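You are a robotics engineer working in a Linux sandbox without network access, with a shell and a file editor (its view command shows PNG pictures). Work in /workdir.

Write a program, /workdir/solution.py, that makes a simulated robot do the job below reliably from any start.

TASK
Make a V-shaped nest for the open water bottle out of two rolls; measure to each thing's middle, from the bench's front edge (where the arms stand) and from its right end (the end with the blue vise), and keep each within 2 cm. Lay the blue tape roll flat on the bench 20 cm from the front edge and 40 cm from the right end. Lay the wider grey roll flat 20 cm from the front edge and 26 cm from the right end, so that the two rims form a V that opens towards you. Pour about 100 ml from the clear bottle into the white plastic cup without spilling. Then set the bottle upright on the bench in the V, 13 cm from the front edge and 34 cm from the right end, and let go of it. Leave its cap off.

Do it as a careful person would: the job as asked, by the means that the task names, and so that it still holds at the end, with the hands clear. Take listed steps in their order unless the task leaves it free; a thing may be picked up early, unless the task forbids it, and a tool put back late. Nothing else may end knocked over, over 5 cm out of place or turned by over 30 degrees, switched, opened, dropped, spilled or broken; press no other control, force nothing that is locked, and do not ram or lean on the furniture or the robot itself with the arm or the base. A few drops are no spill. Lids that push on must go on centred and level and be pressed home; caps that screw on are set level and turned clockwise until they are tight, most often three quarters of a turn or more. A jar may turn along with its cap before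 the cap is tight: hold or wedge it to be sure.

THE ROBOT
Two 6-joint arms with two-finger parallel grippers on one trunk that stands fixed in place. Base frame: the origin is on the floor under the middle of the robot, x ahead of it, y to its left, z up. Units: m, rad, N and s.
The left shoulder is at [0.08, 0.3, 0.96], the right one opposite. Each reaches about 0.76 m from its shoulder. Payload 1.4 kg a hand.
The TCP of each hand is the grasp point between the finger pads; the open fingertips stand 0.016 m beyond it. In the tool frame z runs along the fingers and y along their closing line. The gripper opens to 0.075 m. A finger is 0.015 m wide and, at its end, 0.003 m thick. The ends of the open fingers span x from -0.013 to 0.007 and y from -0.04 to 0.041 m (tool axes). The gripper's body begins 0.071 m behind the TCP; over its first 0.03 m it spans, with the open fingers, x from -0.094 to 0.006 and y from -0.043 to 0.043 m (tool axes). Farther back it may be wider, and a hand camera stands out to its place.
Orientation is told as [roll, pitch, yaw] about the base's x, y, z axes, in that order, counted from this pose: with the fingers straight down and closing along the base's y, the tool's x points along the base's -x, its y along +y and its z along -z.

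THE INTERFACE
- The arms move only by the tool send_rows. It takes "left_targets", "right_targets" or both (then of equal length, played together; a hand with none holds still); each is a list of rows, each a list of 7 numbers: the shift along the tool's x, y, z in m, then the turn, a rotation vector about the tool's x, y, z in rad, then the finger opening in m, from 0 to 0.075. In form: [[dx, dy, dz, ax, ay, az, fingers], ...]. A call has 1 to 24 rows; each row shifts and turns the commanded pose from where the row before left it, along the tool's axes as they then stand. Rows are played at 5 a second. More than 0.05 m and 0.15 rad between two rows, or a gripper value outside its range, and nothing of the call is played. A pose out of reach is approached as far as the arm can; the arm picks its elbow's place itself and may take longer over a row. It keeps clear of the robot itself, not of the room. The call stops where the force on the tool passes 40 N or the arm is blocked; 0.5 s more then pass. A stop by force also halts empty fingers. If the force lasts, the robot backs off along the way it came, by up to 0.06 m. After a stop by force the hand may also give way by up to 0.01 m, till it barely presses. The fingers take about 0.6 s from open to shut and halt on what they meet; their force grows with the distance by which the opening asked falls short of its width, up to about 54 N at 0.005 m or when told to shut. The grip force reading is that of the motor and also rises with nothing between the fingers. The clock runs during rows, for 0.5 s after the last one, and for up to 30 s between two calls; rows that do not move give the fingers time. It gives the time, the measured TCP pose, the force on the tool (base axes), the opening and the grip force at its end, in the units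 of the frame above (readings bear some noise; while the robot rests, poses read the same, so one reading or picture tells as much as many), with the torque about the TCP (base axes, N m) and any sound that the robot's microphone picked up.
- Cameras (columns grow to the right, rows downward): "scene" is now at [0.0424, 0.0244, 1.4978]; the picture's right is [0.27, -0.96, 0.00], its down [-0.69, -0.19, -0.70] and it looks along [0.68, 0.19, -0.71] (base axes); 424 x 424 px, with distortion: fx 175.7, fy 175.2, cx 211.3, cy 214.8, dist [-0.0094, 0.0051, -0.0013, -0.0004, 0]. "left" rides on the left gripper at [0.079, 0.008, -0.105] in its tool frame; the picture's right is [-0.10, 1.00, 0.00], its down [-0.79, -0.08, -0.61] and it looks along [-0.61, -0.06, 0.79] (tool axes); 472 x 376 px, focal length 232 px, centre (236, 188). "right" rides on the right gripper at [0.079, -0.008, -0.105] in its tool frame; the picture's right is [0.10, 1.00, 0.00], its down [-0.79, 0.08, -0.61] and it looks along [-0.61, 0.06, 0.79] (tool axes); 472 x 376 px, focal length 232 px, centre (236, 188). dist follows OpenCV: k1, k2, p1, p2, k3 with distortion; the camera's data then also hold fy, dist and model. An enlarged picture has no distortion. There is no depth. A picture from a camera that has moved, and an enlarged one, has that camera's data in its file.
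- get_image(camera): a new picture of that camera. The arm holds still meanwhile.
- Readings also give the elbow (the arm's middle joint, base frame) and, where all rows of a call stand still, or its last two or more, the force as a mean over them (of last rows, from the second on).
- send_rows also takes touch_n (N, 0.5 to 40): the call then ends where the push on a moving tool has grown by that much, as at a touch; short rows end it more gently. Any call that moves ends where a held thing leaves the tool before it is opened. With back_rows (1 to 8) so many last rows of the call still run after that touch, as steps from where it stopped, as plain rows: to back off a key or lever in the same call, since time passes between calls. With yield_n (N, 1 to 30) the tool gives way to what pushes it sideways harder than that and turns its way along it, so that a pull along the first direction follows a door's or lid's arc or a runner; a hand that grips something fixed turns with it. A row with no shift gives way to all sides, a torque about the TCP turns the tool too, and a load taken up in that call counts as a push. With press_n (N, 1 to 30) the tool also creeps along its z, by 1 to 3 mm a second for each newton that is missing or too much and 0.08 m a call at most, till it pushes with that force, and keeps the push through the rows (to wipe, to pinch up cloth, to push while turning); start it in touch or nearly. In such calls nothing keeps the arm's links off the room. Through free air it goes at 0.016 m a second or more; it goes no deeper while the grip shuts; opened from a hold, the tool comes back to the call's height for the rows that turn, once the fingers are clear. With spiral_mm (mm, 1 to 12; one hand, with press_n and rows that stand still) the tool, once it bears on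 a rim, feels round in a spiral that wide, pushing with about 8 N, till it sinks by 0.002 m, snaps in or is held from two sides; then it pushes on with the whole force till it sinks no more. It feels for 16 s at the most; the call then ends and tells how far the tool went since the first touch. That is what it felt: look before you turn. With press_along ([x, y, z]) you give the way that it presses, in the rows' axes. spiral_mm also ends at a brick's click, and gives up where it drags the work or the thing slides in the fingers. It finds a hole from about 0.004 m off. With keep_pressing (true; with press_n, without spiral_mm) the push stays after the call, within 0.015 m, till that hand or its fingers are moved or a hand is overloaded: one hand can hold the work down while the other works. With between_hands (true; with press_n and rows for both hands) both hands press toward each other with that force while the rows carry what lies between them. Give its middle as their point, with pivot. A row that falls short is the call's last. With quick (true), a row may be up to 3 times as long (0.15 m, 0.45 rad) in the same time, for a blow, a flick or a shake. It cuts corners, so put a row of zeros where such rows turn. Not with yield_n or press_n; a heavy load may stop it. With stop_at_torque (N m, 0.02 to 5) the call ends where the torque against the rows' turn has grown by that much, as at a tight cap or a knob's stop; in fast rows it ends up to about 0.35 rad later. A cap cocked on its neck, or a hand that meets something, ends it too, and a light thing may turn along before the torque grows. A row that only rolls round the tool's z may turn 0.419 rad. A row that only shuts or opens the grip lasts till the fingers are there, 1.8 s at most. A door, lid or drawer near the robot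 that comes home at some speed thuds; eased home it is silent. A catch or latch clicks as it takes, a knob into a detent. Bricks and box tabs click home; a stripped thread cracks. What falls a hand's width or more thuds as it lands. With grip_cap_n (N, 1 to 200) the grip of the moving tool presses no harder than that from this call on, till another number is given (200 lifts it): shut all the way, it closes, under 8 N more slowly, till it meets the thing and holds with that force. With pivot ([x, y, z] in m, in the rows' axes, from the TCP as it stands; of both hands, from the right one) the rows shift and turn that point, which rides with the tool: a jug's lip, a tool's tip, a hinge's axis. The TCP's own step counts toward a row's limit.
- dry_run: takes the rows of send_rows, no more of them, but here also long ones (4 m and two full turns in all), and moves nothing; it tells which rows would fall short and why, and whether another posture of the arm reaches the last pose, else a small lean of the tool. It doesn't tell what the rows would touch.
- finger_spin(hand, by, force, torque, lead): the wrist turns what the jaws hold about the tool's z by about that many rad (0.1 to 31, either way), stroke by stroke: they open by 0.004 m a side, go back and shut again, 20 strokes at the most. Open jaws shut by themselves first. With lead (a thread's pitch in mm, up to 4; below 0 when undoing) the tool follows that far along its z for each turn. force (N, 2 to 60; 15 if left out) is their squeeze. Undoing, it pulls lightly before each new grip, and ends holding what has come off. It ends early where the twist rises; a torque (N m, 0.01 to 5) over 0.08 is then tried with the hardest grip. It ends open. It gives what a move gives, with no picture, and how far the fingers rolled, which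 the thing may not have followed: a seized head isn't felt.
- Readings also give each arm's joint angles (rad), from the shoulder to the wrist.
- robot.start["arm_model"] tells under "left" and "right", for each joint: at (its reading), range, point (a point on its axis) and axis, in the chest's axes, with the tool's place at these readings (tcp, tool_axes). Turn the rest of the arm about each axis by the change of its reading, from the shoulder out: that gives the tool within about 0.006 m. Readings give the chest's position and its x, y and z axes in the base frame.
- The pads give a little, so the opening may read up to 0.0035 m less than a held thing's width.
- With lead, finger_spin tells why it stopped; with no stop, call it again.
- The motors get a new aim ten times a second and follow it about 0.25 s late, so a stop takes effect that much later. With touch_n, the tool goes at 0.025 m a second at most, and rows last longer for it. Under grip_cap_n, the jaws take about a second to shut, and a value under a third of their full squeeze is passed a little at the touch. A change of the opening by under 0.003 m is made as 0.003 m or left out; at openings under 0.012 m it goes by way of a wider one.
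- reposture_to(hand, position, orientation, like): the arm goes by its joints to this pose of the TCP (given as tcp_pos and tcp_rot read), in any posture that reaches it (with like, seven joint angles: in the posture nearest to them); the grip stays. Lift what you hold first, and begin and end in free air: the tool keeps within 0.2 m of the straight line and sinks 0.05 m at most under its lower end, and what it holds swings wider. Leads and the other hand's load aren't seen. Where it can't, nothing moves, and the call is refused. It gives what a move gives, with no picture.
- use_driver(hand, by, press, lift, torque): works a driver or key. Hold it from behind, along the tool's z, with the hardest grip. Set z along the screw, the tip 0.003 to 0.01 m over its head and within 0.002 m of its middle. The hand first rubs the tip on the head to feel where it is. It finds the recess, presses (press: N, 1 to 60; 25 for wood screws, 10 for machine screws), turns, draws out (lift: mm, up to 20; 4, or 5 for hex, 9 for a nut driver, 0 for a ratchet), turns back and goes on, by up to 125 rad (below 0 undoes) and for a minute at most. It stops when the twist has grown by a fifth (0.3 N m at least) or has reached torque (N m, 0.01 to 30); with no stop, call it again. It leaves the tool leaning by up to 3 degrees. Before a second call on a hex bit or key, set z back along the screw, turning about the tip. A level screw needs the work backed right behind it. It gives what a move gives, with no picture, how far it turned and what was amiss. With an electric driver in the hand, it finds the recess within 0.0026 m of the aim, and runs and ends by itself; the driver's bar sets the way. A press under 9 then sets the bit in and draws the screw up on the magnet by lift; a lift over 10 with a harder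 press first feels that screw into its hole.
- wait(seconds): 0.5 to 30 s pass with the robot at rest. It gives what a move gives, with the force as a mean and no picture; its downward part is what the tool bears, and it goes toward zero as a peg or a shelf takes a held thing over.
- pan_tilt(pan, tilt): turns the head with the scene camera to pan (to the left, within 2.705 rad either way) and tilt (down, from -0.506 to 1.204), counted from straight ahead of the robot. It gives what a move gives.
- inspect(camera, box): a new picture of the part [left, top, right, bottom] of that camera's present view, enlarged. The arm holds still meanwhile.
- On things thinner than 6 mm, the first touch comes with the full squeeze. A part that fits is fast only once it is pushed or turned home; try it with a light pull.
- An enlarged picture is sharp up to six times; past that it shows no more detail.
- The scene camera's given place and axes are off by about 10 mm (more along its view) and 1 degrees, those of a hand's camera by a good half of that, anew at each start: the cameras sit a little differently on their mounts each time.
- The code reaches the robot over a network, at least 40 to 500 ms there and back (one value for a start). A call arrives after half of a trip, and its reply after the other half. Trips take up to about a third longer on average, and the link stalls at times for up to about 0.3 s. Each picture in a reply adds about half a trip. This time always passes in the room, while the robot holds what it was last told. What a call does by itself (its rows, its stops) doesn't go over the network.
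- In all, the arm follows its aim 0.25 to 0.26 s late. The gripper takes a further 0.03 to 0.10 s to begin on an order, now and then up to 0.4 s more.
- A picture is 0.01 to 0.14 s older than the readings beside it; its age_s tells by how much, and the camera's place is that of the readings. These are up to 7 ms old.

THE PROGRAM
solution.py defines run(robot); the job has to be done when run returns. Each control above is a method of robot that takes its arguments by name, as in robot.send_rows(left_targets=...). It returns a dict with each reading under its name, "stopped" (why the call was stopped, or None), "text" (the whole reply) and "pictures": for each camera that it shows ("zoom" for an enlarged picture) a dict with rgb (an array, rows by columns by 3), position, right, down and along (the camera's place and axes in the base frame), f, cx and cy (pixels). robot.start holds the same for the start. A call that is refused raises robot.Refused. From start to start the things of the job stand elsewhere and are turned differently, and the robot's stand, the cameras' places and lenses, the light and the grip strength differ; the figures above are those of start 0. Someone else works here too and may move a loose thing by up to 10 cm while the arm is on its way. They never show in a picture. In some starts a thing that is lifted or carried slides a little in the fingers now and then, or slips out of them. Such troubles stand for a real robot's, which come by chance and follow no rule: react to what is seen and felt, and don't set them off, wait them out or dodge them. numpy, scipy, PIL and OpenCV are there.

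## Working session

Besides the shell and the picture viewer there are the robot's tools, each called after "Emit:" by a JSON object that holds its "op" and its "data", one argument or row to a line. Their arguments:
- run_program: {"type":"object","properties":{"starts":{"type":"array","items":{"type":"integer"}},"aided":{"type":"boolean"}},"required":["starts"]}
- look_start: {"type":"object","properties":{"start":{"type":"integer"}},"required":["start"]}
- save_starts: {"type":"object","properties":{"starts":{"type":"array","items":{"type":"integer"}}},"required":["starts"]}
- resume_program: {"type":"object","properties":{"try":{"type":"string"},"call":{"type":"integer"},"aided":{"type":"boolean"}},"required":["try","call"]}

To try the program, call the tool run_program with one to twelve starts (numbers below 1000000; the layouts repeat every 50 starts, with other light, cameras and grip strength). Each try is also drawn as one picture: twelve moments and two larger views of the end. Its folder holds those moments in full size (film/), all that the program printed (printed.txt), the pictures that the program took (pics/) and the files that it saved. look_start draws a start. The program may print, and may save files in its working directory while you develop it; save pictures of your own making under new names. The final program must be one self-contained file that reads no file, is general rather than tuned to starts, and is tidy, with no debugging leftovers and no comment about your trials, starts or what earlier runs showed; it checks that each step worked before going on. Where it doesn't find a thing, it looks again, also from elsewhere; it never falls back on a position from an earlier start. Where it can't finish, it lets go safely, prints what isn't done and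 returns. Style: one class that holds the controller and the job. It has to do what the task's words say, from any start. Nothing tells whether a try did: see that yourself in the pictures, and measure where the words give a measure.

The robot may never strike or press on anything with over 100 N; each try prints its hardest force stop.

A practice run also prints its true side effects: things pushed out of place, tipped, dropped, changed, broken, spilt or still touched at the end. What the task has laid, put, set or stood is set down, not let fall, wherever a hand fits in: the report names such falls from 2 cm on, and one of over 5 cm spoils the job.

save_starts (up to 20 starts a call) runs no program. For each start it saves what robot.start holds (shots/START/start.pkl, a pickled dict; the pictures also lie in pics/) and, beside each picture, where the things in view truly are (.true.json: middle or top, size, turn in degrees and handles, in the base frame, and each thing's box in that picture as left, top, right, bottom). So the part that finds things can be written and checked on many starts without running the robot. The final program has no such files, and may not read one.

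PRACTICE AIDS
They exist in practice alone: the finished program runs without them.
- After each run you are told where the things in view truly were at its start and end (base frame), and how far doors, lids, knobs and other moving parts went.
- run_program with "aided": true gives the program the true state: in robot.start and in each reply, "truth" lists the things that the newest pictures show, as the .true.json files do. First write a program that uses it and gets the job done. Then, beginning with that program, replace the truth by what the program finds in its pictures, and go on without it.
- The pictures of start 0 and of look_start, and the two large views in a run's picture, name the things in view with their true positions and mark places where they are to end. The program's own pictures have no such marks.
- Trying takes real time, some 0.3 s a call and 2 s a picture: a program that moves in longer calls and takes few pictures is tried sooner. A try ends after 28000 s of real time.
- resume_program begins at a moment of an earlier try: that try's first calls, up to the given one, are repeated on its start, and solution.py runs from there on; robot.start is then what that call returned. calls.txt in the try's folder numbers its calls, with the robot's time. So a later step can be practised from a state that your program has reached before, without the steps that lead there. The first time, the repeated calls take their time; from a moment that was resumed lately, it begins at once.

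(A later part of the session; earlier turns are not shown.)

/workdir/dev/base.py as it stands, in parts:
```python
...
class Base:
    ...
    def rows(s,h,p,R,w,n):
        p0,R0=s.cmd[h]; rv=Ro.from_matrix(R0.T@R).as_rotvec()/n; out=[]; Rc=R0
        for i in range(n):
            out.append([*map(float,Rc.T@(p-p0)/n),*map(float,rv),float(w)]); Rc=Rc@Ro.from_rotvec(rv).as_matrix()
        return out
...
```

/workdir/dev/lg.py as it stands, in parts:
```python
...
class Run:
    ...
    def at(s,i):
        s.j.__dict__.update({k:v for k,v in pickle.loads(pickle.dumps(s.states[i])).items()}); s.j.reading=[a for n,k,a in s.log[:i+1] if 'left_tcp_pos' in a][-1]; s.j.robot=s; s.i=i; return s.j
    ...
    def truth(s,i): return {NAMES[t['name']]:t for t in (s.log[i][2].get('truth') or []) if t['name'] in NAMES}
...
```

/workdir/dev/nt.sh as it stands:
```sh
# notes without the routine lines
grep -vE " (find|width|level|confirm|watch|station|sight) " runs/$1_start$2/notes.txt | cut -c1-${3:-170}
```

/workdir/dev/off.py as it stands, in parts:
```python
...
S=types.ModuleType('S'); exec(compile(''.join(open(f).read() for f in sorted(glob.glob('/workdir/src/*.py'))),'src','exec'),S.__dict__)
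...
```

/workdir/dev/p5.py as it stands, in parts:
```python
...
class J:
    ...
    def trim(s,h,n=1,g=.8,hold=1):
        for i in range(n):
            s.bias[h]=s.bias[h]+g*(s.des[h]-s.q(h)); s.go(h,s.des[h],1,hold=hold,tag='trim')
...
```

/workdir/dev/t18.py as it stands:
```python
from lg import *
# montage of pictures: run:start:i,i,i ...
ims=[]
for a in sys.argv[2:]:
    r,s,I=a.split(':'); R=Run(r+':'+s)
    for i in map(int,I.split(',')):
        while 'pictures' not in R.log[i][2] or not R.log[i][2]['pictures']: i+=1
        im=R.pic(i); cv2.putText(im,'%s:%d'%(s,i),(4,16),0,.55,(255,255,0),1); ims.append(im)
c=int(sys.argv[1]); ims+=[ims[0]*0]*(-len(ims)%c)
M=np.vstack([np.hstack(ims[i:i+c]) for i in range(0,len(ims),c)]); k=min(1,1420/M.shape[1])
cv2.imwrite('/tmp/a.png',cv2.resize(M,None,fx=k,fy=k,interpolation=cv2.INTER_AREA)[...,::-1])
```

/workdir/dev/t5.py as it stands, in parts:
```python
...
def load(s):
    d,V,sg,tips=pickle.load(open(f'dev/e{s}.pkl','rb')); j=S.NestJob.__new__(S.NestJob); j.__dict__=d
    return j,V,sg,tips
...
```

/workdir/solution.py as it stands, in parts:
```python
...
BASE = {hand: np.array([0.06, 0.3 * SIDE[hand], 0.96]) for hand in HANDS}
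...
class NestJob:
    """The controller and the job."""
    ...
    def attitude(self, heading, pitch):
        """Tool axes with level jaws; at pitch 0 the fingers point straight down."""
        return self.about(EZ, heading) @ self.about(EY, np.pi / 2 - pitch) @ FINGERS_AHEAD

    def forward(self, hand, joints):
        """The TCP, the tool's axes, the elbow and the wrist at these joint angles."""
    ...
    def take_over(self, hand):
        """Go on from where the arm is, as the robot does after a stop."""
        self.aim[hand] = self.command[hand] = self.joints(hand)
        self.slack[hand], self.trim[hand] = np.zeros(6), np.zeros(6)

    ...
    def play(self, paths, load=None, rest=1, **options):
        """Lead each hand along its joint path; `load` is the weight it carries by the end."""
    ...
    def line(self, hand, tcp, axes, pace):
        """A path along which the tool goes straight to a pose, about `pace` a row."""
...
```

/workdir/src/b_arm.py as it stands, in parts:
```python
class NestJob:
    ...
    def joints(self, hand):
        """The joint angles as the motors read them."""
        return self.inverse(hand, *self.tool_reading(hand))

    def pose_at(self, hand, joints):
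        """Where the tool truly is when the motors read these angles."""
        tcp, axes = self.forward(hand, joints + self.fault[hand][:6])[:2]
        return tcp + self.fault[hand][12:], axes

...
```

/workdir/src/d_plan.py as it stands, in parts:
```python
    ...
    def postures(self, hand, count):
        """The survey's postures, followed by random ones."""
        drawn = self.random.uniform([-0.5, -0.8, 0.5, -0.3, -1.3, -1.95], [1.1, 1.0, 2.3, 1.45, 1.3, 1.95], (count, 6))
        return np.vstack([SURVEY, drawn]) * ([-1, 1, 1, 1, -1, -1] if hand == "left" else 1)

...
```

```bash
cd /workdir; echo $PYTHONPATH; cat > /tmp/q.py <<'E'
import sys; sys.path.insert(0,'/workdir/dev')
from lg import *
for run,a,b,c in (('013:209',172,181,177),('013:200',586,596,592)):
  R=Run(run)
  for i in range(a,b):
    n,k,r=R.log[i]
    if n=='send_rows':
        j=R.at(i); h=[h for h in S.HANDS if h+'_targets' in k][0]
        print(i,h,'cmd',np.degrees(j.command[h]).round(1),'meas',np.degrees(j.joints(h)).round(1),'trim',np.degrees(j.trim[h]).round(1), np.degrees(r[h+'_joint angles']).round(1))
  print(R.log[c][2]['text'][:600])
E
python /tmp/q.py
```

```text
172 left cmd [-44.1  46.2  55.7  37.   23.1 -21.1] meas [-43.5  46.1  55.9  35.5  22.7 -21.2] trim [-0.3  0.5 -0.5  2.   0.   0.4] [ 43.6  46.1   0.   55.9  35.5 112.7  21.2]
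173 left cmd [-44.1  46.3  57.7  35.   23.1 -21.1] meas [-43.6  45.8  57.1  33.8  22.7 -21.3] trim [-0.3  0.5 -0.5  2.   0.   0.4] [ 43.6  45.8   0.   57.3  33.7 112.7  21.3]
174 left cmd [-44.   46.4  58.5  34.3  23.1 -21.1] meas [-43.6  45.5  58.1  32.6  22.6 -21.2] trim [-0.3  0.4 -0.5  1.9  0.   0.4] [ 43.6  45.5   0.   58.1  32.5 112.7  21.3]
177 left cmd [-44.   46.4  58.5  34.3  23.1 -21.1] meas [-43.5  45.5  57.9  32.5  22.8 -21.3] trim [-0.3  0.4 -0.5  1.9  0.   0.4] [ 43.5  45.5   0.   58.   32.4 112.7  21.3]
178 left cmd [-44.   46.3  53.9  38.4  23.1 -21.2] meas [-43.7  43.6  62.8  29.7  22.8 -21.4] trim [-0.2  0.3 -0.4  1.4  0.   0.3] [ 43.7  43.6   0.   62.9  29.7 112.8  21.4]
179 left cmd [-43.8  48.9  48.1  42.9  23.1 -21.2] meas [-43.6  43.8  58.9  33.3  22.8 -21.4] trim [-0.   1.7 -2.   2.   0.1  0.3] [ 43.6  43.9   0.   58.8  33.4 112.7  21.4]
180 left cmd [-43.7  49.8  43.3  46.9  23.1 -21.2] meas [-43.5  44.1  55.4  37.1  22.7 -21.4] trim [-0.   1.9 -1.9  1.9  0.1  0.3] [ 43.5  44.1   0.   55.5  37.  112.7  21.4]
clock: 350.6
left_tcp_pos: [0.5245, -0.0729, 0.9503]
left_tcp_rot: [0.009, -0.847, -0.229]
left_force: [-3.0, 1.8, -1.5]
left_mean force: [-2.73, 2.85, -0.68]
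left_ft_torque: [-0.04, -0.04, -0.02]
left_gripper_width: 0.0396
left_finger_force: 0.1
left_joint angles: [0.759, 0.794, 0.0, 1.012, 0.565, 1.967, 0.372]
left_elbow: [0.2111, 0.1569, 1.145]
left hand out of reach, approached as far as the arm can: row 1 (row 1: the arm can't take that pose from this posture; short by 0.0 m and 0.052 rad)
right_tcp_pos: [0.4857, -0.2335, 0.9957]
right_tcp_rot: [1.129, 0.163, -0.637]
right_force: [-0.7, -
586 left cmd [-29.3  21.9 115.8 -44.2  -0.7   0.6] meas [-29.3  22.1 117.4 -41.2  -0.8   0.6] trim [ 0.   0.6 -0.5  2.4  0.3  0. ] [ 29.4  22.1   0.  117.4 -41.1  89.2  -0.6]
587 left cmd [-29.3  22.1 115.7 -44.   -0.7   0.7] meas [-29.4  22.3 117.3 -41.   -0.9   0.7] trim [ 0.   0.8 -0.6  2.6  0.3  0.1] [ 29.4  22.3   0.  117.4 -40.9  89.3  -0.7]
588 left cmd [-29.3  23.3 116.7 -45.9  -0.7   0.7] meas [-29.4  23.6 117.7 -42.4  -0.8   0.6] trim [ 0.   0.8 -0.6  2.6  0.3  0.1] [ 29.4  23.6   0.  117.7 -42.4  89.2  -0.7]
589 left cmd [-29.3  25.2 118.2 -41.4  -0.7   0.7] meas [-29.4  23.8 117.8 -42.5  -0.8   0.7] trim [ 0.   0.7 -0.5  2.5  0.3  0.1] [ 29.4  23.8   0.  117.8 -42.4  89.2  -0.7]
592 left cmd [-29.3  25.2 118.2 -41.4  -0.7   0.7] meas [-29.4  23.7 117.7 -42.4  -0.8   0.7] trim [ 0.   0.7 -0.5  2.5  0.3  0.1] [ 29.4  23.7   0.  117.7 -42.5  89.2  -0.7]
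593 left cmd [-29.3  21.  123.  -43.9  -0.8   0.7] meas [-29.5  23.1 125.1 -50.1  -0.7   0.7] trim [ 0.   0.5 -0.4  1.7  0.2  0.1] [ 29.5  23.1   0.  125.1 -50.1  89.3  -0.7]
594 left cmd [-29.2  16.8 126.2 -45.   -1.    0.7] meas [-29.3  18.7 128.8 -51.6  -0.9   0.7] trim [ 0.1 -0.8 -1.5  1.9  0.   0.1] [ 29.3  18.6   0.  128.8 -51.6  89.2  -0.7]
595 left cmd [-29.3  13.7 130.1 -46.3  -0.9   0.7] meas [-29.4  15.6 132.9 -53.1  -1.    0.7] trim [ 0.  -0.9 -1.9  2.   0.1  0.1] [ 29.3  15.5   0.  132.9 -53.1  89.   -0.7]
clock: 933.3
left_tcp_pos: [0.544, 0.0254, 0.9668]
left_tcp_rot: [0.059, -1.414, -0.587]
left_force: [-0.6, 0.1, -0.5]
left_mean force: [0.08, 0.01, -0.04]
left_ft_torque: [-0.01, -0.02, 0.01]
left_gripper_width: 0.075
left_finger_force: 0.0
left_joint angles: [0.513, 0.414, 0.0, 2.054, -0.742, 1.557, -0.012]
left_elbow: [0.1699, 0.2377, 1.202]
left hand out of reach, approached as far as the arm can: row 1 (row 1: the arm can't take that pose from this posture; short by 0.0 m and 0.052 rad)
right_tcp_pos: [0.5403, -0.1318, 1.0209]
right_tcp_rot: [0.014, -0.614, 0.503]
right_force: [0.5, -0.7,
```

```bash
cd /workdir; cat dev/build.sh; ls dev; cat > /tmp/exp1.py <<'E'

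def run(robot):
    j=NestJob(robot); h='left'
    def rep(tag):
        r=j.reading; t=[l for l in r['text'].splitlines() if 'reach' in l or 'stop' in l]
        p,A=j.forward(h,j.joints(h))[:2]; pc,Ac=j.forward(h,j.command[h])[:2]
        print(tag,'meas-cmd',((p-pc)*1e3).round(1),np.degrees(Rotation.from_matrix(A@Ac.T).as_rotvec()).round(1),'z',round(p[2],4),'w',r[h+'_gripper_width'],t, r['clock'])
    def raw(rows,**k):
        j.reading=robot.send_rows(left_targets=rows,**k)
    for height, pitch in ((0.93, 0.25), (1.12, 0.6)):
        j.play({h: j.line(h, [0.27, BASE[h][1], height], j.attitude(0.0, pitch), 0.03)}, rest=0)
    j.opening[h]=0.0
    A=j.attitude(0.0,1.0)
    j.play({h:j.line(h,[0.47,0.45,0.95],A,0.02)}); rep('above')
    for z in (0.88,0.87,0.86,0.85,0.84,0.83):
        j.play({h:j.line(h,[0.47,0.45,z],A,0.004)}); rep('down %.2f'%z)
    raw([[0,0,0,0,0,0,0.0]]*3); rep('zero rows, same jaws')
    raw([[0,0,0.0002,0,0,0,0.02],[0,0,-0.0002,0,0,0,0.02]]*2); rep('tiny rows, open')
    raw([[0,0,0,0,0,0,0.04]]*3); rep('zero rows, open')
    j.opening[h]=0.04
    j.play({h:j.line(h,[0.47,0.45,0.95],A,0.01)}); rep('above')
E
cat src/*.py /tmp/exp1.py | sed 's/^\(\s*\)note(.*$/\1pass/' > solution.py; python - <<'E'
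import json,glob
for f in glob.glob('/workdir/shots/0/pics/*scene.true.json'):
    for t in json.load(open(f)): print(t.get('name'),t.get('centre') or t.get('top'),t.get('size'))
E
```

```text
cd /workdir; cat src/*.py dev/rec.py > solution.py; python -c "import ast;ast.parse(open('solution.py').read())"; wc -l solution.py
ba.py
ba2.py
ba3.py
base.py
brief.py
build.sh
chk.py
e100.pkl
e101.pkl
e102.pkl
e103.pkl
e104.pkl
e105.pkl
e106.pkl
e108.pkl
e109.pkl
e111.pkl
ed.py
kin.py
lg.py
meas.py
mont.py
nt.sh
off.py
ov.py
p1.py
p2.py
p3.py
p4.py
p5.py
plot.py
poses.pkl
rec.py
sim.py
t.py
t1.py
t10.py
t11.py
t12.py
t13.py
t14.py
t15.py
t16.py
t17.py
t18.py
t19.py
t2.py
t20.py
t21.py
t22.py
t23.py
t24.py
t25.py
t26.py
t27.py
t28.py
t29.py
t3.py
t30.py
t31.py
t32.py
t4.py
t5.py
t6.py
t7.py
t8.py
t9.py
t_survey.py
tips.py
tr0.pkl
tr3.pkl
tr4.pkl
true0.pkl
true3.pkl
true4.pkl
vp.pyTraceback (most recent call last):
  File "<stdin>", line 3, in <module>
AttributeError: 'str' object has no attribute 'get'
```

```bash
cd /workdir; PYTHONPATH=dev:$PYTHONPATH python - <<'E'
from lg import *
R=Run('013:200'); print({k:(v['centre']) for k,v in R.truth(3+2).items()}); print(R.j.bench)
for i in range(0,24):
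    t=R.truth(i)
    if len(t)==4: print(i,{k:(v['centre']) for k,v in t.items()}); break
E
```

```text
{'tape': [0.613, 0.31, 0.878], 'grey': [0.577, -0.136, 0.871], 'bottle': [0.517, 0.118, 0.966], 'cup': [0.644, 0.115, 0.903]}
[ 0.417 -0.304  0.002]
0 {'tape': [0.613, 0.31, 0.878], 'grey': [0.577, -0.136, 0.871], 'bottle': [0.517, 0.118, 0.966], 'cup': [0.644, 0.115, 0.903]}
```

Emit:
{"op": "run_program", "data": {
  "starts": [200],
  "aided": true
}}

```text
start 200: the program crashed; ended at 0 s after 0 calls; force stops 0; side effects: none; picture: runs/014_start200/film.png
truly, at the start (base frame, m): painter's tape roll middle [0.613, 0.31, 0.878], turned 90.0 degrees; edge banding roll middle [0.577, -0.136, 0.871], turned -5.0 degrees; water bottle middle [0.517, 0.118, 0.966], turned -87.0 degrees; empty mixing cup middle [0.644, 0.115, 0.903], turned -98.0 degrees; main bench middle drawer middle [0.601, 0.4, 0.719], slid to 0.0 (shut 0.0, open 0.36); oak flooring sample middle [0.55, 0.57, 0.871], turned -90.0 degrees; moisture meter middle [0.72, -0.207, 0.874], turned -90.0 degrees; oak filler block middle [0.74, 0.46, 0.88], turned -90.0 degrees; main bench right drawer middle [0.601, -0.027, 0.719], slid to 0.0 (shut 0.0, open 0.36)
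truly, at the end (base frame, m): painter's tape roll middle [0.613, 0.31, 0.878], turned 90.0 degrees; edge banding roll middle [0.577, -0.136, 0.871], turned -5.0 degrees; water bottle middle [0.517, 0.118, 0.966], turned -87.0 degrees; empty mixing cup middle [0.644, 0.115, 0.903], turned -98.0 degrees; main bench middle drawer middle [0.601, 0.4, 0.719], slid to 0.0 (shut 0.0, open 0.36); oak flooring sample middle [0.55, 0.57, 0.871], turned -90.0 degrees; moisture meter middle [0.72, -0.207, 0.874], turned -90.0 degrees; oak filler block middle [0.74, 0.46, 0.88], turned -90.0 degrees; main bench right drawer middle [0.601, -0.027, 0.719], slid to 0.0 (shut 0.0, open 0.36)
truly, parts that move: main bench middle drawer slides from 0 (shut) to 360 (open) mm: 0 at the start, 0 to 0 on the way, 0 at the end; main bench right drawer slides from 0 (shut) to 360 (open) mm: 0 at the start, 0 to 0 on the way, 0 at the end
Traceback (most recent call last):
  File "solution.py", line 1131
    self.pose_at(grip.hand, view.joints + view.play)[0] - self.pose_at(grip.hand, view.joints)[0])
IndentationError: unexpected indent
```

```bash
cd /workdir; (cat src/*.py; echo; echo "def note(*a): pass"; cat /tmp/exp1.py) > solution.py; python -c "import ast;ast.parse(open('solution.py').read())"
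```

```text
(no output)
```

Emit:
{"op": "run_program", "data": {
  "starts": [200],
  "aided": true
}}

```text
start 200: the program crashed; ended at 19 s after 8 calls; force stops 1, the hardest at 40 N; side effects: none; picture: runs/015_start200/film.png
truly, at the start (base frame, m): painter's tape roll middle [0.613, 0.31, 0.878], turned 90.0 degrees; edge banding roll middle [0.577, -0.136, 0.871], turned -5.0 degrees; water bottle middle [0.517, 0.118, 0.966], turned -87.0 degrees; empty mixing cup middle [0.644, 0.115, 0.903], turned -98.0 degrees; main bench middle drawer middle [0.601, 0.4, 0.719], slid to 0.0 (shut 0.0, open 0.36); oak flooring sample middle [0.55, 0.57, 0.871], turned -90.0 degrees; moisture meter middle [0.72, -0.207, 0.874], turned -90.0 degrees; oak filler block middle [0.74, 0.46, 0.88], turned -90.0 degrees; main bench right drawer middle [0.601, -0.027, 0.719], slid to 0.0 (shut 0.0, open 0.36)
truly, at the end (base frame, m): painter's tape roll middle [0.613, 0.31, 0.878], turned 90.0 degrees; main bench top top [0.55, 0.4, 0.86], turned -90.0 degrees; edge banding roll middle [0.577, -0.136, 0.871], turned -5.0 degrees; water bottle middle [0.517, 0.118, 0.966], turned -87.0 degrees; empty mixing cup middle [0.644, 0.115, 0.903], turned -98.0 degrees; oak flooring sample middle [0.55, 0.57, 0.871], turned -90.0 degrees; lid middle [0.65, 0.46, 0.866], turned -90.0 degrees; main bench middle drawer middle [0.601, 0.4, 0.719], slid to 0.0 (shut 0.0, open 0.36); oak filler block middle [0.74, 0.46, 0.88], turned -90.0 degrees; moisture meter middle [0.72, -0.207, 0.874], turned -90.0 degrees; hanging cleat middle [0.74, 0.68, 0.879], turned -90.0 degrees; sample drawer front middle [0.55, 0.8, 0.873], turned -90.0 degrees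; brass knob middle [0.84, 0.49, 0.875], turned -90.0 degrees; main bench right drawer middle [0.601, -0.027, 0.719], slid to 0.0 (shut 0.0, open 0.36); main bench left drawer middle [0.601, 0.827, 0.719], slid to 0.0 (shut 0.0, open 0.36); hinge stile middle [0.85, 0.68, 0.879], turned -90.0 degrees
truly, parts that move: main bench middle drawer slides from 0 (shut) to 360 (open) mm: 0 at the start, 0 to 0 on the way, 0 at the end; main bench right drawer slides from 0 (shut) to 360 (open) mm: 0 at the start, 0 to 0 on the way, 0 at the end; main bench left drawer slides from 0 (shut) to 360 (open) mm: 0 at the start, 0 to 0 on the way, 0 at the end
above meas-cmd [-3.1 -3.2 -2.8] [ 0.   0.6 -0.1] z 0.9478 w 0.0 [] 8.0
down 0.88 meas-cmd [0.9 1.6 3.1] [ 0.5 -0.3  0.2] z 0.8777 w 0.0 [] 12.5
down 0.87 meas-cmd [ 4.   2.7 12.4] [ 0.7 -1.4 -0.2] z 0.877 w 0.0 [] 14.0
down 0.86 meas-cmd [ 6.6  3.4 21.3] [ 0.9 -3.  -0.6] z 0.876 w 0.0 [] 15.6
down 0.85 meas-cmd [10.3  6.3 29.9] [ 1.3 -4.8 -0.6] z 0.8747 w 0.0 [] 17.1
Traceback (most recent call last):
  File "solution.py", line 1476, in run
    j.play({h:j.line(h,[0.47,0.45,z],A,0.004)}); rep('down %.2f'%z)
    ~~~~~~^^^^^^^^^^^^^^^^^^^^^^^^^^^^^^^^^^^^^
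  File "solution.py", line 266, in play
    raise RuntimeError("the move was stopped: %s" % self.reading["stopped"])
RuntimeError: the move was stopped: stopped in row 4 (left hand): the force on the tool passed its limit at 40 N (the readings are from after the stop); the commanded pose is now the measured one
```

```bash
cd /workdir; sed -i 's/for z in (0.88,0.87,0.86,0.85,0.84,0.83)/for z in (0.88,0.865,0.855)/' /tmp/exp1.py; python - <<'E'
s=open('/tmp/exp1.py').read()
s+='''    for z in (0.88,0.855):
        j.play({h:j.line(h,[0.47,0.45,z],A,0.004)}); rep('down %.2f'%z)
    raw([[0,0,0,0,0,0,0.0]]*3); rep('zero rows, shut')
    j.opening[h]=0.0
    j.play({h:j.line(h,[0.47,0.45,0.95],A,0.01)}); rep('above')
    tcp,ax=j.forward(h,j.command[h])[:2]
    rot=Rotation.from_matrix(ax@np.diag([-1.,1,-1])).as_euler('xyz')
    j.reading=robot.reposture_to(hand=h,position=tcp.tolist(),orientation=rot.tolist()); rep('reposture')
    j.play({h:j.line(h,[0.47,0.45,0.97],A,0.01)}); j.play({h:j.line(h,[0.47,0.45,0.95],A,0.01)}); rep('above')
'''
open('/tmp/exp1.py','w').write(s)
E
(cat src/*.py; echo; echo "def note(*a): pass"; cat /tmp/exp1.py) > solution.py; python -c "import ast;ast.parse(open('solution.py').read())"
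```

```text
(no output)
```

Emit:
{"op": "run_program", "data": {
  "starts": [200],
  "aided": true
}}

```text
start 200: the program crashed; ended at 30 s after 12 calls; force stops 1, the hardest at 40 N; side effects: none; picture: runs/016_start200/film.png
truly, at the start (base frame, m): painter's tape roll middle [0.613, 0.31, 0.878], turned 90.0 degrees; edge banding roll middle [0.577, -0.136, 0.871], turned -5.0 degrees; water bottle middle [0.517, 0.118, 0.966], turned -87.0 degrees; empty mixing cup middle [0.644, 0.115, 0.903], turned -98.0 degrees; main bench middle drawer middle [0.601, 0.4, 0.719], slid to 0.0 (shut 0.0, open 0.36); oak flooring sample middle [0.55, 0.57, 0.871], turned -90.0 degrees; moisture meter middle [0.72, -0.207, 0.874], turned -90.0 degrees; oak filler block middle [0.74, 0.46, 0.88], turned -90.0 degrees; main bench right drawer middle [0.601, -0.027, 0.719], slid to 0.0 (shut 0.0, open 0.36)
truly, at the end (base frame, m): painter's tape roll middle [0.613, 0.31, 0.878], turned 90.0 degrees; main bench top top [0.55, 0.4, 0.86], turned -90.0 degrees; edge banding roll middle [0.577, -0.136, 0.871], turned -5.0 degrees; water bottle middle [0.517, 0.118, 0.966], turned -87.0 degrees; empty mixing cup middle [0.644, 0.115, 0.903], turned -98.0 degrees; oak flooring sample middle [0.55, 0.57, 0.871], turned -90.0 degrees; lid middle [0.65, 0.46, 0.866], turned -90.0 degrees; main bench middle drawer middle [0.601, 0.4, 0.719], slid to 0.0 (shut 0.0, open 0.36); oak filler block middle [0.74, 0.46, 0.88], turned -90.0 degrees; moisture meter middle [0.72, -0.207, 0.874], turned -90.0 degrees; hanging cleat middle [0.74, 0.68, 0.879], turned -90.0 degrees; sample drawer front middle [0.55, 0.8, 0.873], turned -90.0 degrees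; brass knob middle [0.84, 0.49, 0.875], turned -90.0 degrees; main bench right drawer middle [0.601, -0.027, 0.719], slid to 0.0 (shut 0.0, open 0.36); main bench left drawer middle [0.601, 0.827, 0.719], slid to 0.0 (shut 0.0, open 0.36); hinge stile middle [0.85, 0.68, 0.879], turned -90.0 degrees
truly, parts that move: main bench middle drawer slides from 0 (shut) to 360 (open) mm: 0 at the start, 0 to 0 on the way, 0 at the end; main bench right drawer slides from 0 (shut) to 360 (open) mm: 0 at the start, 0 to 0 on the way, 0 at the end; main bench left drawer slides from 0 (shut) to 360 (open) mm: 0 at the start, 0 to 0 on the way, 0 at the end
above meas-cmd [-2.9 -3.5 -2.5] [0.1 0.9 0.1] z 0.9481 w 0.0 [] 7.9
down 0.88 meas-cmd [1.1 2.  3.2] [ 0.5 -0.4  0.3] z 0.8778 w 0.0 [] 12.4
down 0.86 meas-cmd [ 4.9  2.3 16.8] [ 0.9 -2.2 -0.1] z 0.8765 w 0.0 [] 14.2
down 0.85 meas-cmd [ 8.7  4.8 25.7] [ 1.1 -3.9 -0.5] z 0.8755 w 0.0 [] 15.8
zero rows, same jaws meas-cmd [ 8.7  4.8 25.7] [ 1.1 -3.9 -0.5] z 0.8755 w 0.0 [] 17.1
tiny rows, open meas-cmd [ 9.4  0.5 25.8] [ 0.1 -4.3 -1.5] z 0.8756 w 0.0198 [] 18.9
zero rows, open meas-cmd [ 9.9 -2.6 26.2] [-0.1 -4.3 -2. ] z 0.876 w 0.0393 [] 20.4
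above meas-cmd [-0.8 -1.7 -7.1] [-0.6  0.7 -0.2] z 0.949 w 0.0398 [] 23.4
down 0.88 meas-cmd [4.1 2.1 3.4] [ 0.1 -0.6 -0.2] z 0.878 w 0.0398 [] 27.9
Traceback (most recent call last):
  File "solution.py", line 1483, in run
    j.play({h:j.line(h,[0.47,0.45,z],A,0.004)}); rep('down %.2f'%z)
    ~~~~~~^^^^^^^^^^^^^^^^^^^^^^^^^^^^^^^^^^^^^
  File "solution.py", line 266, in play
    raise RuntimeError("the move was stopped: %s" % self.reading["stopped"])
RuntimeError: the move was stopped: stopped in row 8 (left hand): the force on the tool passed its limit at 40 N (the readings are from after the stop); the commanded pose is now the measured one
```

```bash
cd /workdir; cat > /tmp/q.py <<'E'
import sys; sys.path.insert(0,'/workdir/dev')
from lg import *
R=Run(sys.argv[1])
for i,(n,k,r) in enumerate(R.log):
    if n=='get_image':
        j=R.at(i); h=k['camera']
        if np.abs(j.aim[h]-j.postures(h,0)[1]).max()<1e-6:
            p,A=j.forward(h,j.joints(h))[:2]; pc,Ac=j.forward(h,j.command[h])[:2]
            print(i,h,((p-pc)*1e3).round(1),np.degrees(Rotation.from_matrix(A@Ac.T).as_rotvec()).round(1))
    if n=='send_rows':
        for h in S.HANDS:
            if h+'_targets' in k and i>1:
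                a=R.states[i-1]['opening'][h] ; rows=k[h+'_targets']
                j=R.at(i)
                if j.grip and j.grip.hand==h and rows[0][6]>0 and len(rows)==6 and not np.any(np.array(rows)[:,:6]>1e-6):
                    j0=R.at(i-1); p,A=j0.forward(h,j0.joints(h))[:2]; pc,Ac=j0.forward(h,j0.command[h])[:2]
                    j=R.at(i); p1,A1=j.forward(h,j.joints(h))[:2]
                    print('   release',i,h,j.grip.name,((p-pc)*1e3).round(1),np.degrees(Rotation.from_matrix(A@Ac.T).as_rotvec()).round(1),'after',((p1-pc)*1e3).round(1),[l for l in r['text'].splitlines() if not l.startswith(('left_','right_','clock','chest','head'))])
E
python /tmp/q.py 013:211
```

```text
Traceback (most recent call last):
  File "/tmp/q.py", line 9, in <module>
    print(i,h,((p-pc)*1e3).round(1),np.degrees(Rotation.from_matrix(A@Ac.T).as_rotvec()).round(1))
                                               ^^^^^^^^
NameError: name 'Rotation' is not defined
```

```bash
cd /workdir; sed -i '2a from scipy.spatial.transform import Rotation' /tmp/q.py; python /tmp/q.py 013:211 | cut -c1-200; python /tmp/q.py 013:209 | cut -c1-200
```

```text
7 left [ 1.9 -0.6 -2. ] [ 0.1  0.3 -0.2]
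8 right [ 2.7  1.2 -2.2] [0.1 0.2 0.1]
   release 85 left cup [-0.8  1.6  3.7] [ 0.3 -0.2 -0. ] after [-0.9  1.5  3.5] ["left joints allow a turn about the tool's z of: [1.571, -2.443]"]
93 left [ 2.  -1.7 -2.5] [ 0.3 -0.2 -0.2]
96 right [1.9 1.1 1. ] [ 0.4 -0.3 -0.1]
   release 153 left tape [1.6 2.4 8.5] [-0.1 -0.7  0.2] after [2.  1.9 8.4] ["left joints allow a turn about the tool's z of: [1.92, -2.094]"]
161 left [ 1.6 -1.6  0.6] [-0.2 -0.2 -0.2]
164 right [2.1 2.2 2.6] [ 0.6 -0.6  0.3]
   release 237 right tape [-3.  -1.4 -4.1] [-0.8  0.7  0.1] after [-2.8 -1.6 -3.9] ["right joints allow a turn about the tool's z of: [1.92, -2.094]"]
245 left [ 1.7 -1.3 -1.8] [-0.1  0.2  0. ]
248 right [ 2.2 -0.4 -1.5] [-0.1 -0.2 -0.1]
   release 304 right tape [-3.  -3.5 -3.2] [-0.7  0.8 -0.2] after [-2.6 -3.2 -2.9] ["right joints allow a turn about the tool's z of: [1.92, -2.094]"]
312 left [ 2.2 -0.7 -0.1] [-0.5 -0.4  0.1]
315 right [ 2.3 -0.2 -1.7] [-0.1 -0.3  0. ]
   release 392 right grey [-2.6 -0.8 -0.6] [-0.4  0.5  0.2] after [-2.6 -0.4 -0.7] ["right joints allow a turn about the tool's z of: [2.269, -1.92]"]
400 left [ 2.3 -2.4 -2.7] [ 0.  -0.1 -0.7]
403 right [ 1.   1.7 -3.6] [-0.2  0.1  0.1]
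   release 485 left cup [ 3.2 -0.6  2. ] [-0.1 -0.5  0.1] after [ 3.3 -0.5  2. ] ["left joints allow a turn about the tool's z of: [2.443, -1.571]"]
493 left [ 3.3 -0.   1.4] [-0.1 -0.5  0.5]
496 right [2.6 1.8 0.2] [ 0.5 -0.6  0. ]
   release 580 left cup [ 3.8  0.3 11.5] [-0.3 -1.4  0. ] after [ 3.5 -0.4  9.7] ["left joints allow a turn about the tool's z of: [2.094, -2.094]"]
588 left [ 3.7 -0.5 -0.8] [-0.3 -0.2 -0.3]
591 right [ 0.8  0.3 -2.7] [ 0.  -0.3  0.1]
   release 733 left bottle [ 3.4 -1.1 15.7] [-1.3 -1.8 -0.1] after [ 2.7 -0.7 13.3] ["left joints allow a turn about the tool's z of: [2.094, -1.92]"]
741 left [ 3.8 -1.3 -4.3] [ 0.3 -0.  -0.3]
744 right [ 2.2  1.1 -0.4] [ 0.2 -0.5  0.6]
7 left [ 2.6 -2.5 -2.8] [-0.2  0.3 -0.3]
8 right [ 2.5  0.3 -3.1] [0.2 0.3 0.2]
   release 68 left bottle [-1.2  0.4  2.1] [-0.2  0.4 -0.1] after [-0.6 -0.   3.1] ["left joints allow a turn about the tool's z of: [1.92, -1.92]"]
76 left [0.2 2.2 0.1] [ 0.2 -0.1  0.4]
79 right [2.3 1.2 1.6] [ 0.7 -0.2 -0.3]
   release 92 left cup [-1.3  0.3  5.8] [ 0.2 -0.5 -0. ] after [-1.3  0.4  5.5] ["left joints allow a turn about the tool's z of: [1.92, -2.094]"]
102 left [ 6.9  0.4 -4.7] [ 0.2  0.8 -0.4]
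105 right [ 1.6  1.2 -1.8] [ 0.3  0.4 -0.2]
   release 177 left cup [ 7.9 -2.9 15.3] [-2.4 -2.   0.2] after [ 9.  -2.7 16.4] ["left hand out of reach, approached as far as the arm can: row 1 (row 1: the arm can't take that pose from this postur
```

```bash
cd /workdir; python - <<'E'
s=open('/tmp/exp1.py').read()
s=s[:s.index("    for z in (0.88,0.865")]
s+='''    def resync():
        r=j.reading; j.take_over(h)
        try: j.reading=robot.reposture_to(hand=h,position=r[h+'_tcp_pos'],orientation=r[h+'_tcp_rot'],like=r[h+'_joint angles'])
        except robot.Refused as e: print('refused',e)
        rep('reposture')
    def probe():
        j.play({h:j.line(h,[0.40,0.45,1.0],A,0.01)}); j.play({h:j.line(h,[0.47,0.45,0.95],A,0.01)}); rep('above')
    probe()
    raw([[0.02,0,0,0.05,0,0,0.0]]); rep('mismatch'); resync(); probe()
    j.play({h:j.line(h,[0.47,0.45,0.868],A,0.004)}); rep('down'); resync(); probe()
    j.play({h:j.line(h,[0.55,0.55,1.1],A,0.02)}); rep('up')
    raw([[-0.03,0,0.03,0,0,0,0.0]]*10); rep('far'); raw([[0,0,0,0,0,0,0.0]]*2); rep('still'); resync(); probe()
    j.reading=robot.wait(seconds=0.5); print(sorted(j.reading))
'''
open('/tmp/exp1.py','w').write(s)
E
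(cat src/*.py; echo; echo "def note(*a): pass"; cat /tmp/exp1.py) > solution.py; python -c "import ast;ast.parse(open('solution.py').read())"
```

```text
(no output)
```

Emit:
{"op": "run_program", "data": {
  "starts": [200],
  "aided": true
}}

```text
start 200: the program ran to its end; ended at 51 s after 21 calls; force stops 0; side effects: none; picture: runs/017_start200/film.png
truly, at the start (base frame, m): painter's tape roll middle [0.613, 0.31, 0.878], turned 90.0 degrees; edge banding roll middle [0.577, -0.136, 0.871], turned -5.0 degrees; water bottle middle [0.517, 0.118, 0.966], turned -87.0 degrees; empty mixing cup middle [0.644, 0.115, 0.903], turned -98.0 degrees; main bench middle drawer middle [0.601, 0.4, 0.719], slid to 0.0 (shut 0.0, open 0.36); oak flooring sample middle [0.55, 0.57, 0.871], turned -90.0 degrees; moisture meter middle [0.72, -0.207, 0.874], turned -90.0 degrees; oak filler block middle [0.74, 0.46, 0.88], turned -90.0 degrees; main bench right drawer middle [0.601, -0.027, 0.719], slid to 0.0 (shut 0.0, open 0.36)
truly, at the end (base frame, m): painter's tape roll middle [0.613, 0.31, 0.878], turned 90.0 degrees; main bench top top [0.55, 0.4, 0.86], turned -90.0 degrees; edge banding roll middle [0.577, -0.136, 0.871], turned -5.0 degrees; water bottle middle [0.517, 0.118, 0.966], turned -87.0 degrees; empty mixing cup middle [0.644, 0.115, 0.903], turned -98.0 degrees; oak flooring sample middle [0.55, 0.57, 0.871], turned -90.0 degrees; lid middle [0.65, 0.46, 0.866], turned -90.0 degrees; main bench middle drawer middle [0.601, 0.4, 0.719], slid to 0.0 (shut 0.0, open 0.36); oak filler block middle [0.74, 0.46, 0.88], turned -90.0 degrees; moisture meter middle [0.72, -0.207, 0.874], turned -90.0 degrees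; hanging cleat middle [0.74, 0.68, 0.879], turned -90.0 degrees; sample drawer front middle [0.55, 0.8, 0.873], turned -90.0 degrees; main bench right drawer middle [0.601, -0.027, 0.719], slid to 0.0 (shut 0.0, open 0.36); brass knob middle [0.84, 0.49, 0.875], turned -90.0 degrees
truly, parts that move: main bench middle drawer slides from 0 (shut) to 360 (open) mm: 0 at the start, 0 to 0 on the way, 0 at the end; main bench right drawer slides from 0 (shut) to 360 (open) mm: 0 at the start, 0 to 0 on the way, 0 at the end; main bench left drawer slides from 0 (shut) to 360 (open) mm: 0 at the start, 0 to 0 on the way, 0 at the end; bench drill chuck turns from 0 (shut) to 360 (open) degrees: -0 at the start, -0 to -0 on the way, -0 at the end
above meas-cmd [-2.9 -3.5 -2.5] [0.1 0.9 0.1] z 0.9481 w 0.0 [] 7.9
above meas-cmd [-5.6 -0.5 -2.8] [-0.3  0.3 -0.3] z 0.9487 w 0.0 [] 13.4
mismatch meas-cmd [ -9.6   0.1 -13.9] [-1.1 -0.2 -2.1] z 0.9376 w 0.0 [] 14.4
reposture meas-cmd [ 0.3 -0.5  0.2] [ 0.  -0.1 -0.1] z 0.9378 w 0.0 [] 15.3
above meas-cmd [-5.4 -0.9 -1.3] [-0.3  0.3 -0.1] z 0.9502 w 0.0 [] 20.8
down meas-cmd [ 3.6  2.1 14.2] [ 0.9 -1.9 -0.3] z 0.8766 w 0.0 [] 26.0
reposture meas-cmd [0.7 0.4 1.3] [ 0.1 -0.1 -0. ] z 0.8779 w 0.0 [] 26.9
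above meas-cmd [-4.6 -0.  -2.1] [-0.1  0.3 -0.3] z 0.9494 w 0.0 [] 33.6
up meas-cmd [ 0.3 -1.7  2.1] [ 0.5 -0.3  0.2] z 1.1001 w 0.0 [] 36.5
far meas-cmd [41.2 -0.9 12.2] [ 0.7 -0.8 -0.2] z 1.1102 w 0.0 ['left hand out of reach, approached as far as the arm can: row 2 (row 2: the arm is stretched; short by 0.041 m and 0.0 rad)'] 37.7
still meas-cmd [41.2 -0.9 12.3] [ 0.8 -0.8 -0.1] z 1.1103 w 0.0 [] 38.9
reposture meas-cmd [ 0.9  1.4 -4.7] [-0.3  0.5 -0.1] z 1.1056 w 0.0 [] 39.9
above meas-cmd [-4.5 -2.  -0.1] [-0.3  0.3 -0.3] z 0.9514 w 0.0 [] 49.2
['chest axes', 'chest position', 'clock', 'head pan, tilt', 'left_elbow', 'left_finger_force', 'left_force', 'left_ft_torque', 'left_gripper_width', 'left_joint angles', 'left_mean force', 'left_tcp_pos', 'left_tcp_rot', 'pictures', 'right_elbow', 'right_finger_force', 'right_force', 'right_ft_torque', 'right_gripper_width', 'right_joint angles', 'right_mean force', 'right_tcp_pos', 'right_tcp_rot', 'stopped', 'text', 'truth']
```

```bash
cd /workdir; sh dev/nt.sh 013 230 190; grep -E " (sight|width) " runs/013_start230/notes.txt | head -30 | cut -c1-100
```

```text
23 places tape=[153.1,129.3] grey=[168.6,120.8] cup=[240.0,390.9] bottle=[71.4,524.2]
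23 MOVE bottle right [0.0,80.0] 0 [71.4,524.2,66.0,610.0] 0.1585
27 post [2.4,2.6,-0.3]
39 arrived [0.3,-0.1,2.3]
44 TROUBLE the move was stopped: stopped in row 2 (right hand): the held thing left the tool; the commanded pose is now the measured one
64 places tape=[215.5,539.1] grey=[168.8,120.5] cup=[240.7,390.4] bottle=[68.3,522.1]
64 MOVE bottle right [0.0,80.0] 0 [68.3,522.1,66.0,610.0] 0.1534
67 post [1.4,2.8,-2.6]
80 arrived [-0.6,-0.2,2.5]
85 TROUBLE the move was stopped: stopped in row 2 (right hand): the held thing left the tool; the commanded pose is now the measured one
105 places tape=[215.6,539.1] grey=[168.9,120.8] cup=[240.8,390.3] bottle=[65.2,521.0]
105 MOVE bottle right [0.0,80.0] 0 [65.2,521.0,66.0,610.0] 0.1534
108 post [1.6,1.9,-1.1]
119 arrived [-0.4,-1.0,0.0]
139 miss [-3.0,1.1] [-0.3,2.1] 0.008
157 places tape=[216.0,539.0] grey=[168.8,120.4] cup=[240.9,390.9] bottle=[71.7,612.9]
157 MOVE cup left [0.0,76.0] -0.038 [240.9,390.9,280.9,414.0] 1.812
160 post [2.7,0.3,-5.6]
172 arrived [-0.2,0.6,0.4]
182 TROUBLE the move was stopped: stopped in row 4 (left hand): the held thing left the tool; the commanded pose is now the measured one
202 places tape=[216.2,539.7] grey=[168.9,120.6] cup=[284.1,398.4] bottle=[72.0,612.8]
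31 sight bottle [-9.6,-3.2] [-0.3,-0.5,-4.9]
34 sight bottle [3.8,3.5] [0.2,-0.8,-3.1]
37 sight bottle [1.7,0.7] [0.8,-0.3,0.3]
41 width 0.0631
71 sight bottle [-7.8,-3.2] [0.3,-1.7,-6.0]
75 sight bottle [0.8,1.3] [-0.2,-0.3,-0.3]
78 sight bottle [3.6,1.3] [1.0,-0.5,-1.1]
82 width 0.0634
112 sight bottle [-7.7,-2.0] [-0.3,-1.1,-6.1]
114 sight bottle [2.3,1.2] [0.6,-1.1,-1.2]
117 sight bottle [1.4,2.6] [-0.2,1.2,-2.5]
121 width 0.0634
125 width 0.0627
129 width 0.0627
132 width 0.0627
165 sight cup [-7.6,1.7] [0.9,2.5,-5.7]
167 sight cup [1.3,0.4] [-0.8,-1.5,0.5]
170 sight cup [-0.1,-0.1] [-0.2,-0.7,-0.1]
174 width 0.0066
178 width 0.0062
```

```bash
cd /workdir; cat > dev/lg2.py <<'E'
from lg import *
R=Run(sys.argv[1]); name=sys.argv[2]
for i in range(int(sys.argv[3]),int(sys.argv[4])+1):
    n,k,r=R.log[i]; j=R.at(i); t=R.truth(i).get(name); t=(t['centre'],t['tilt'],t.get('turn')) if t else ''
    if n in('send_rows','wait'):
        for h in [h for h in S.HANDS if h+'_targets' in k] or ([j.grip.hand] if j.grip else []):
            p,A=j.pose_at(h,j.joints(h)); pa,Aa=j.pose_at(h,j.aim[h])
            print(i,'%.1f'%r['clock'],h[0],len(k.get(h+'_targets',[])),(p*1e3).round().astype(int),'err',((p-pa)*1e3).round().astype(int),'w %.4f'%r[h+'_gripper_width'],'g',r[h+'_finger_force'],'F',np.round(r[h+'_force']).astype(int),(r['stopped'] or '')[:70],r.get('sound') or '')
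    else: print(i,n,k.get('camera'),t)
E
python dev/lg2.py 013:230 bottle 38 50; python dev/lg2.py 013:230 bottle 118 130; python dev/lg2.py 013:230 cup 171 188
```

```text
38 79.8 r 4 [523 162 965] err [0 0 3] w 0.0748 g 0.1 F [-4 -4  1]  
39 81.2 r 4 [536 174 964] err [0 0 2] w 0.0748 g 0.1 F [-4 -4  0]  
40 get_image right ([0.542, 0.173, 0.966], 0, None)
41 83.7 r 6 [536 174 964] err [0 0 2] w 0.0631 g 35.8 F [-4 -4  1]  
42 get_image right ([0.542, 0.173, 0.966], 0, None)
43 85.8 r 6 [536 174 968] err [  0   0 -10] w 0.0631 g 35.3 F [ 6  5 -6]  
44 87.9 r 2 [ 540  180 1027] err [ 5  5 49] w 0.0407 g 35.1 F [-2 -2 -1] stopped in row 2 (right hand): the held thing left the tool; the comma 
45 90.0 r 6 [ 541  179 1027] err [ 1 -1  0] w 0.0748 g 0.0 F [1 0 0]  
46 91.2 r 3 [ 530  166 1021] err [ 2 -2 -7] w 0.0748 g 0.1 F [ 9  8 -2]  
47 92.5 r 3 [ 516  155 1026] err [ 0 -1 -2] w 0.0748 g 0.0 F [ 4  4 -1]  
48 93.8 r 3 [ 504  143 1025] err [ 0 -1 -2] w 0.0748 g 0.1 F [ 5  4 -1]  
49 94.8 r 2 [ 498  137 1026] err [ 1 -1 -2] w 0.0748 g 0.1 F [ 4  4 -1]  
50 96.5 r 5 [ 481  118 1051] err [ 1 -1 -2] w 0.0748 g 0.1 F [ 4  4 -1]  
118 235.7 r 4 [515 158 962] err [-1 -1  1] w 0.0750 g 0.0 F [-3 -4  0]  
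119 237.2 r 4 [527 171 962] err [ 0 -1  0] w 0.0750 g 0.1 F [-5 -5  0]  
120 get_image right ([0.535, 0.17, 0.966], 0, None)
121 239.9 r 6 [527 171 961] err [-1 -1  0] w 0.0634 g 35.3 F [-4 -4  0]  
122 get_image right ([0.535, 0.17, 0.967], 0, None)
123 242.0 r 6 [528 171 965] err [  0   0 -10] w 0.0634 g 35.5 F [-1 -1 -7]  
124 243.1 r 2 [527 171 967] err [ 0  0 -9] w 0.0634 g 35.6 F [ 0  0 -7]  
125 244.7 r 2 [527 171 973] err [-1 -1 -2] w 0.0627 g 37.5 F [ 2  1 -7]  
126 get_image right ([0.532, 0.168, 0.972], 1, None)
127 get_image left ([0.532, 0.168, 0.972], 1, None)
128 247.3 r 5 [532 209 984] err [-2 -2  9] w 0.0627 g 37.4 F [-6 -7 -5]  
129 248.6 r 3 [534 229 981] err [0 0 5] w 0.0627 g 37.5 F [-7 -7 -4]  
130 get_image left ([0.539, 0.225, 0.981], 2, None)
171 320.8 l 4 [690   8 962] err [ 0  0 -1] w 0.0400 g 0.0 F [ 0 -1  2]  
172 322.2 l 4 [689   8 947] err [0 1 0] w 0.0400 g 0.0 F [ 0 -1  2]  
173 get_image left ([0.711, 0.041, 0.903], 0, None)
174 326.5 l 6 [690  10 946] err [ 0  2 -1] w 0.0066 g 39.7 F [-3  1  1]  
175 get_image left ([0.711, 0.042, 0.903], 1, None)
176 328.6 l 6 [690  10 951] err [ 0  2 -8] w 0.0062 g 38.8 F [ 0 -1 -2]  
177 329.6 l 2 [690  10 954] err [ 1  2 -6] w 0.0062 g 38.5 F [ 2 -2 -3]  
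178 330.7 l 2 [690   8 960] err [1 0 1] w 0.0062 g 37.9 F [ 4  0 -1]  
179 get_image left ([0.713, 0.04, 0.914], 3, None)
180 get_image right ([0.713, 0.04, 0.914], 3, None)
181 333.0 l 5 [723  21 969] err [ 0 -2  9] w 0.0062 g 38.3 F [-9  3 -2]  
182 334.7 l 4 [737  27 970] err [ 1 -3 10] w 0.0000 g 0.1 F [ 2 -1 -1] stopped in row 4 (left hand): the held thing left the tool; the comman 
183 336.9 l 6 [737  27 969] err [ 0  0 -1] w 0.0400 g 0.2 F [ 4 -2  1]  
184 338.2 l 3 [736  27 979] err [-1  1 -7] w 0.0400 g 0.1 F [-2  1 -2]  
185 339.5 l 3 [ 737   27 1011] err [0 0 9] w 0.0400 g 0.1 F [-6  2 -2]  
186 340.7 l 3 [ 737   27 1023] err [0 0 6] w 0.0400 g 0.1 F [-5  2  0]  
187 341.8 l 2 [ 736   27 1023] err [-1  0 -2] w 0.0400 g 0.0 F [-10   5  -2]  
188 343.7 l 6 [ 701   41 1030] err [ 1  0 -5] w 0.0400 g 0.1 F [11 -4  2]  
```

```bash
cd /workdir; python dev/t18.py 3 013:230:40,42,120,173,175,179; sh dev/nt.sh 013 208 170 | tail -12
```

```text
23 places tape=[193.3,630.2] grey=[163.6,172.7] cup=[241.9,503.1] bottle=[51.7,446.2]
23 MOVE bottle left [0.0,80.0] 0 [51.7,446.2,146.0,750.0] 0.4306
26 post [4.2,-2.8,-1.4]
40 arrived [0.6,0.0,0.3]
53 TROUBLE the bottle is not in the grip
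```

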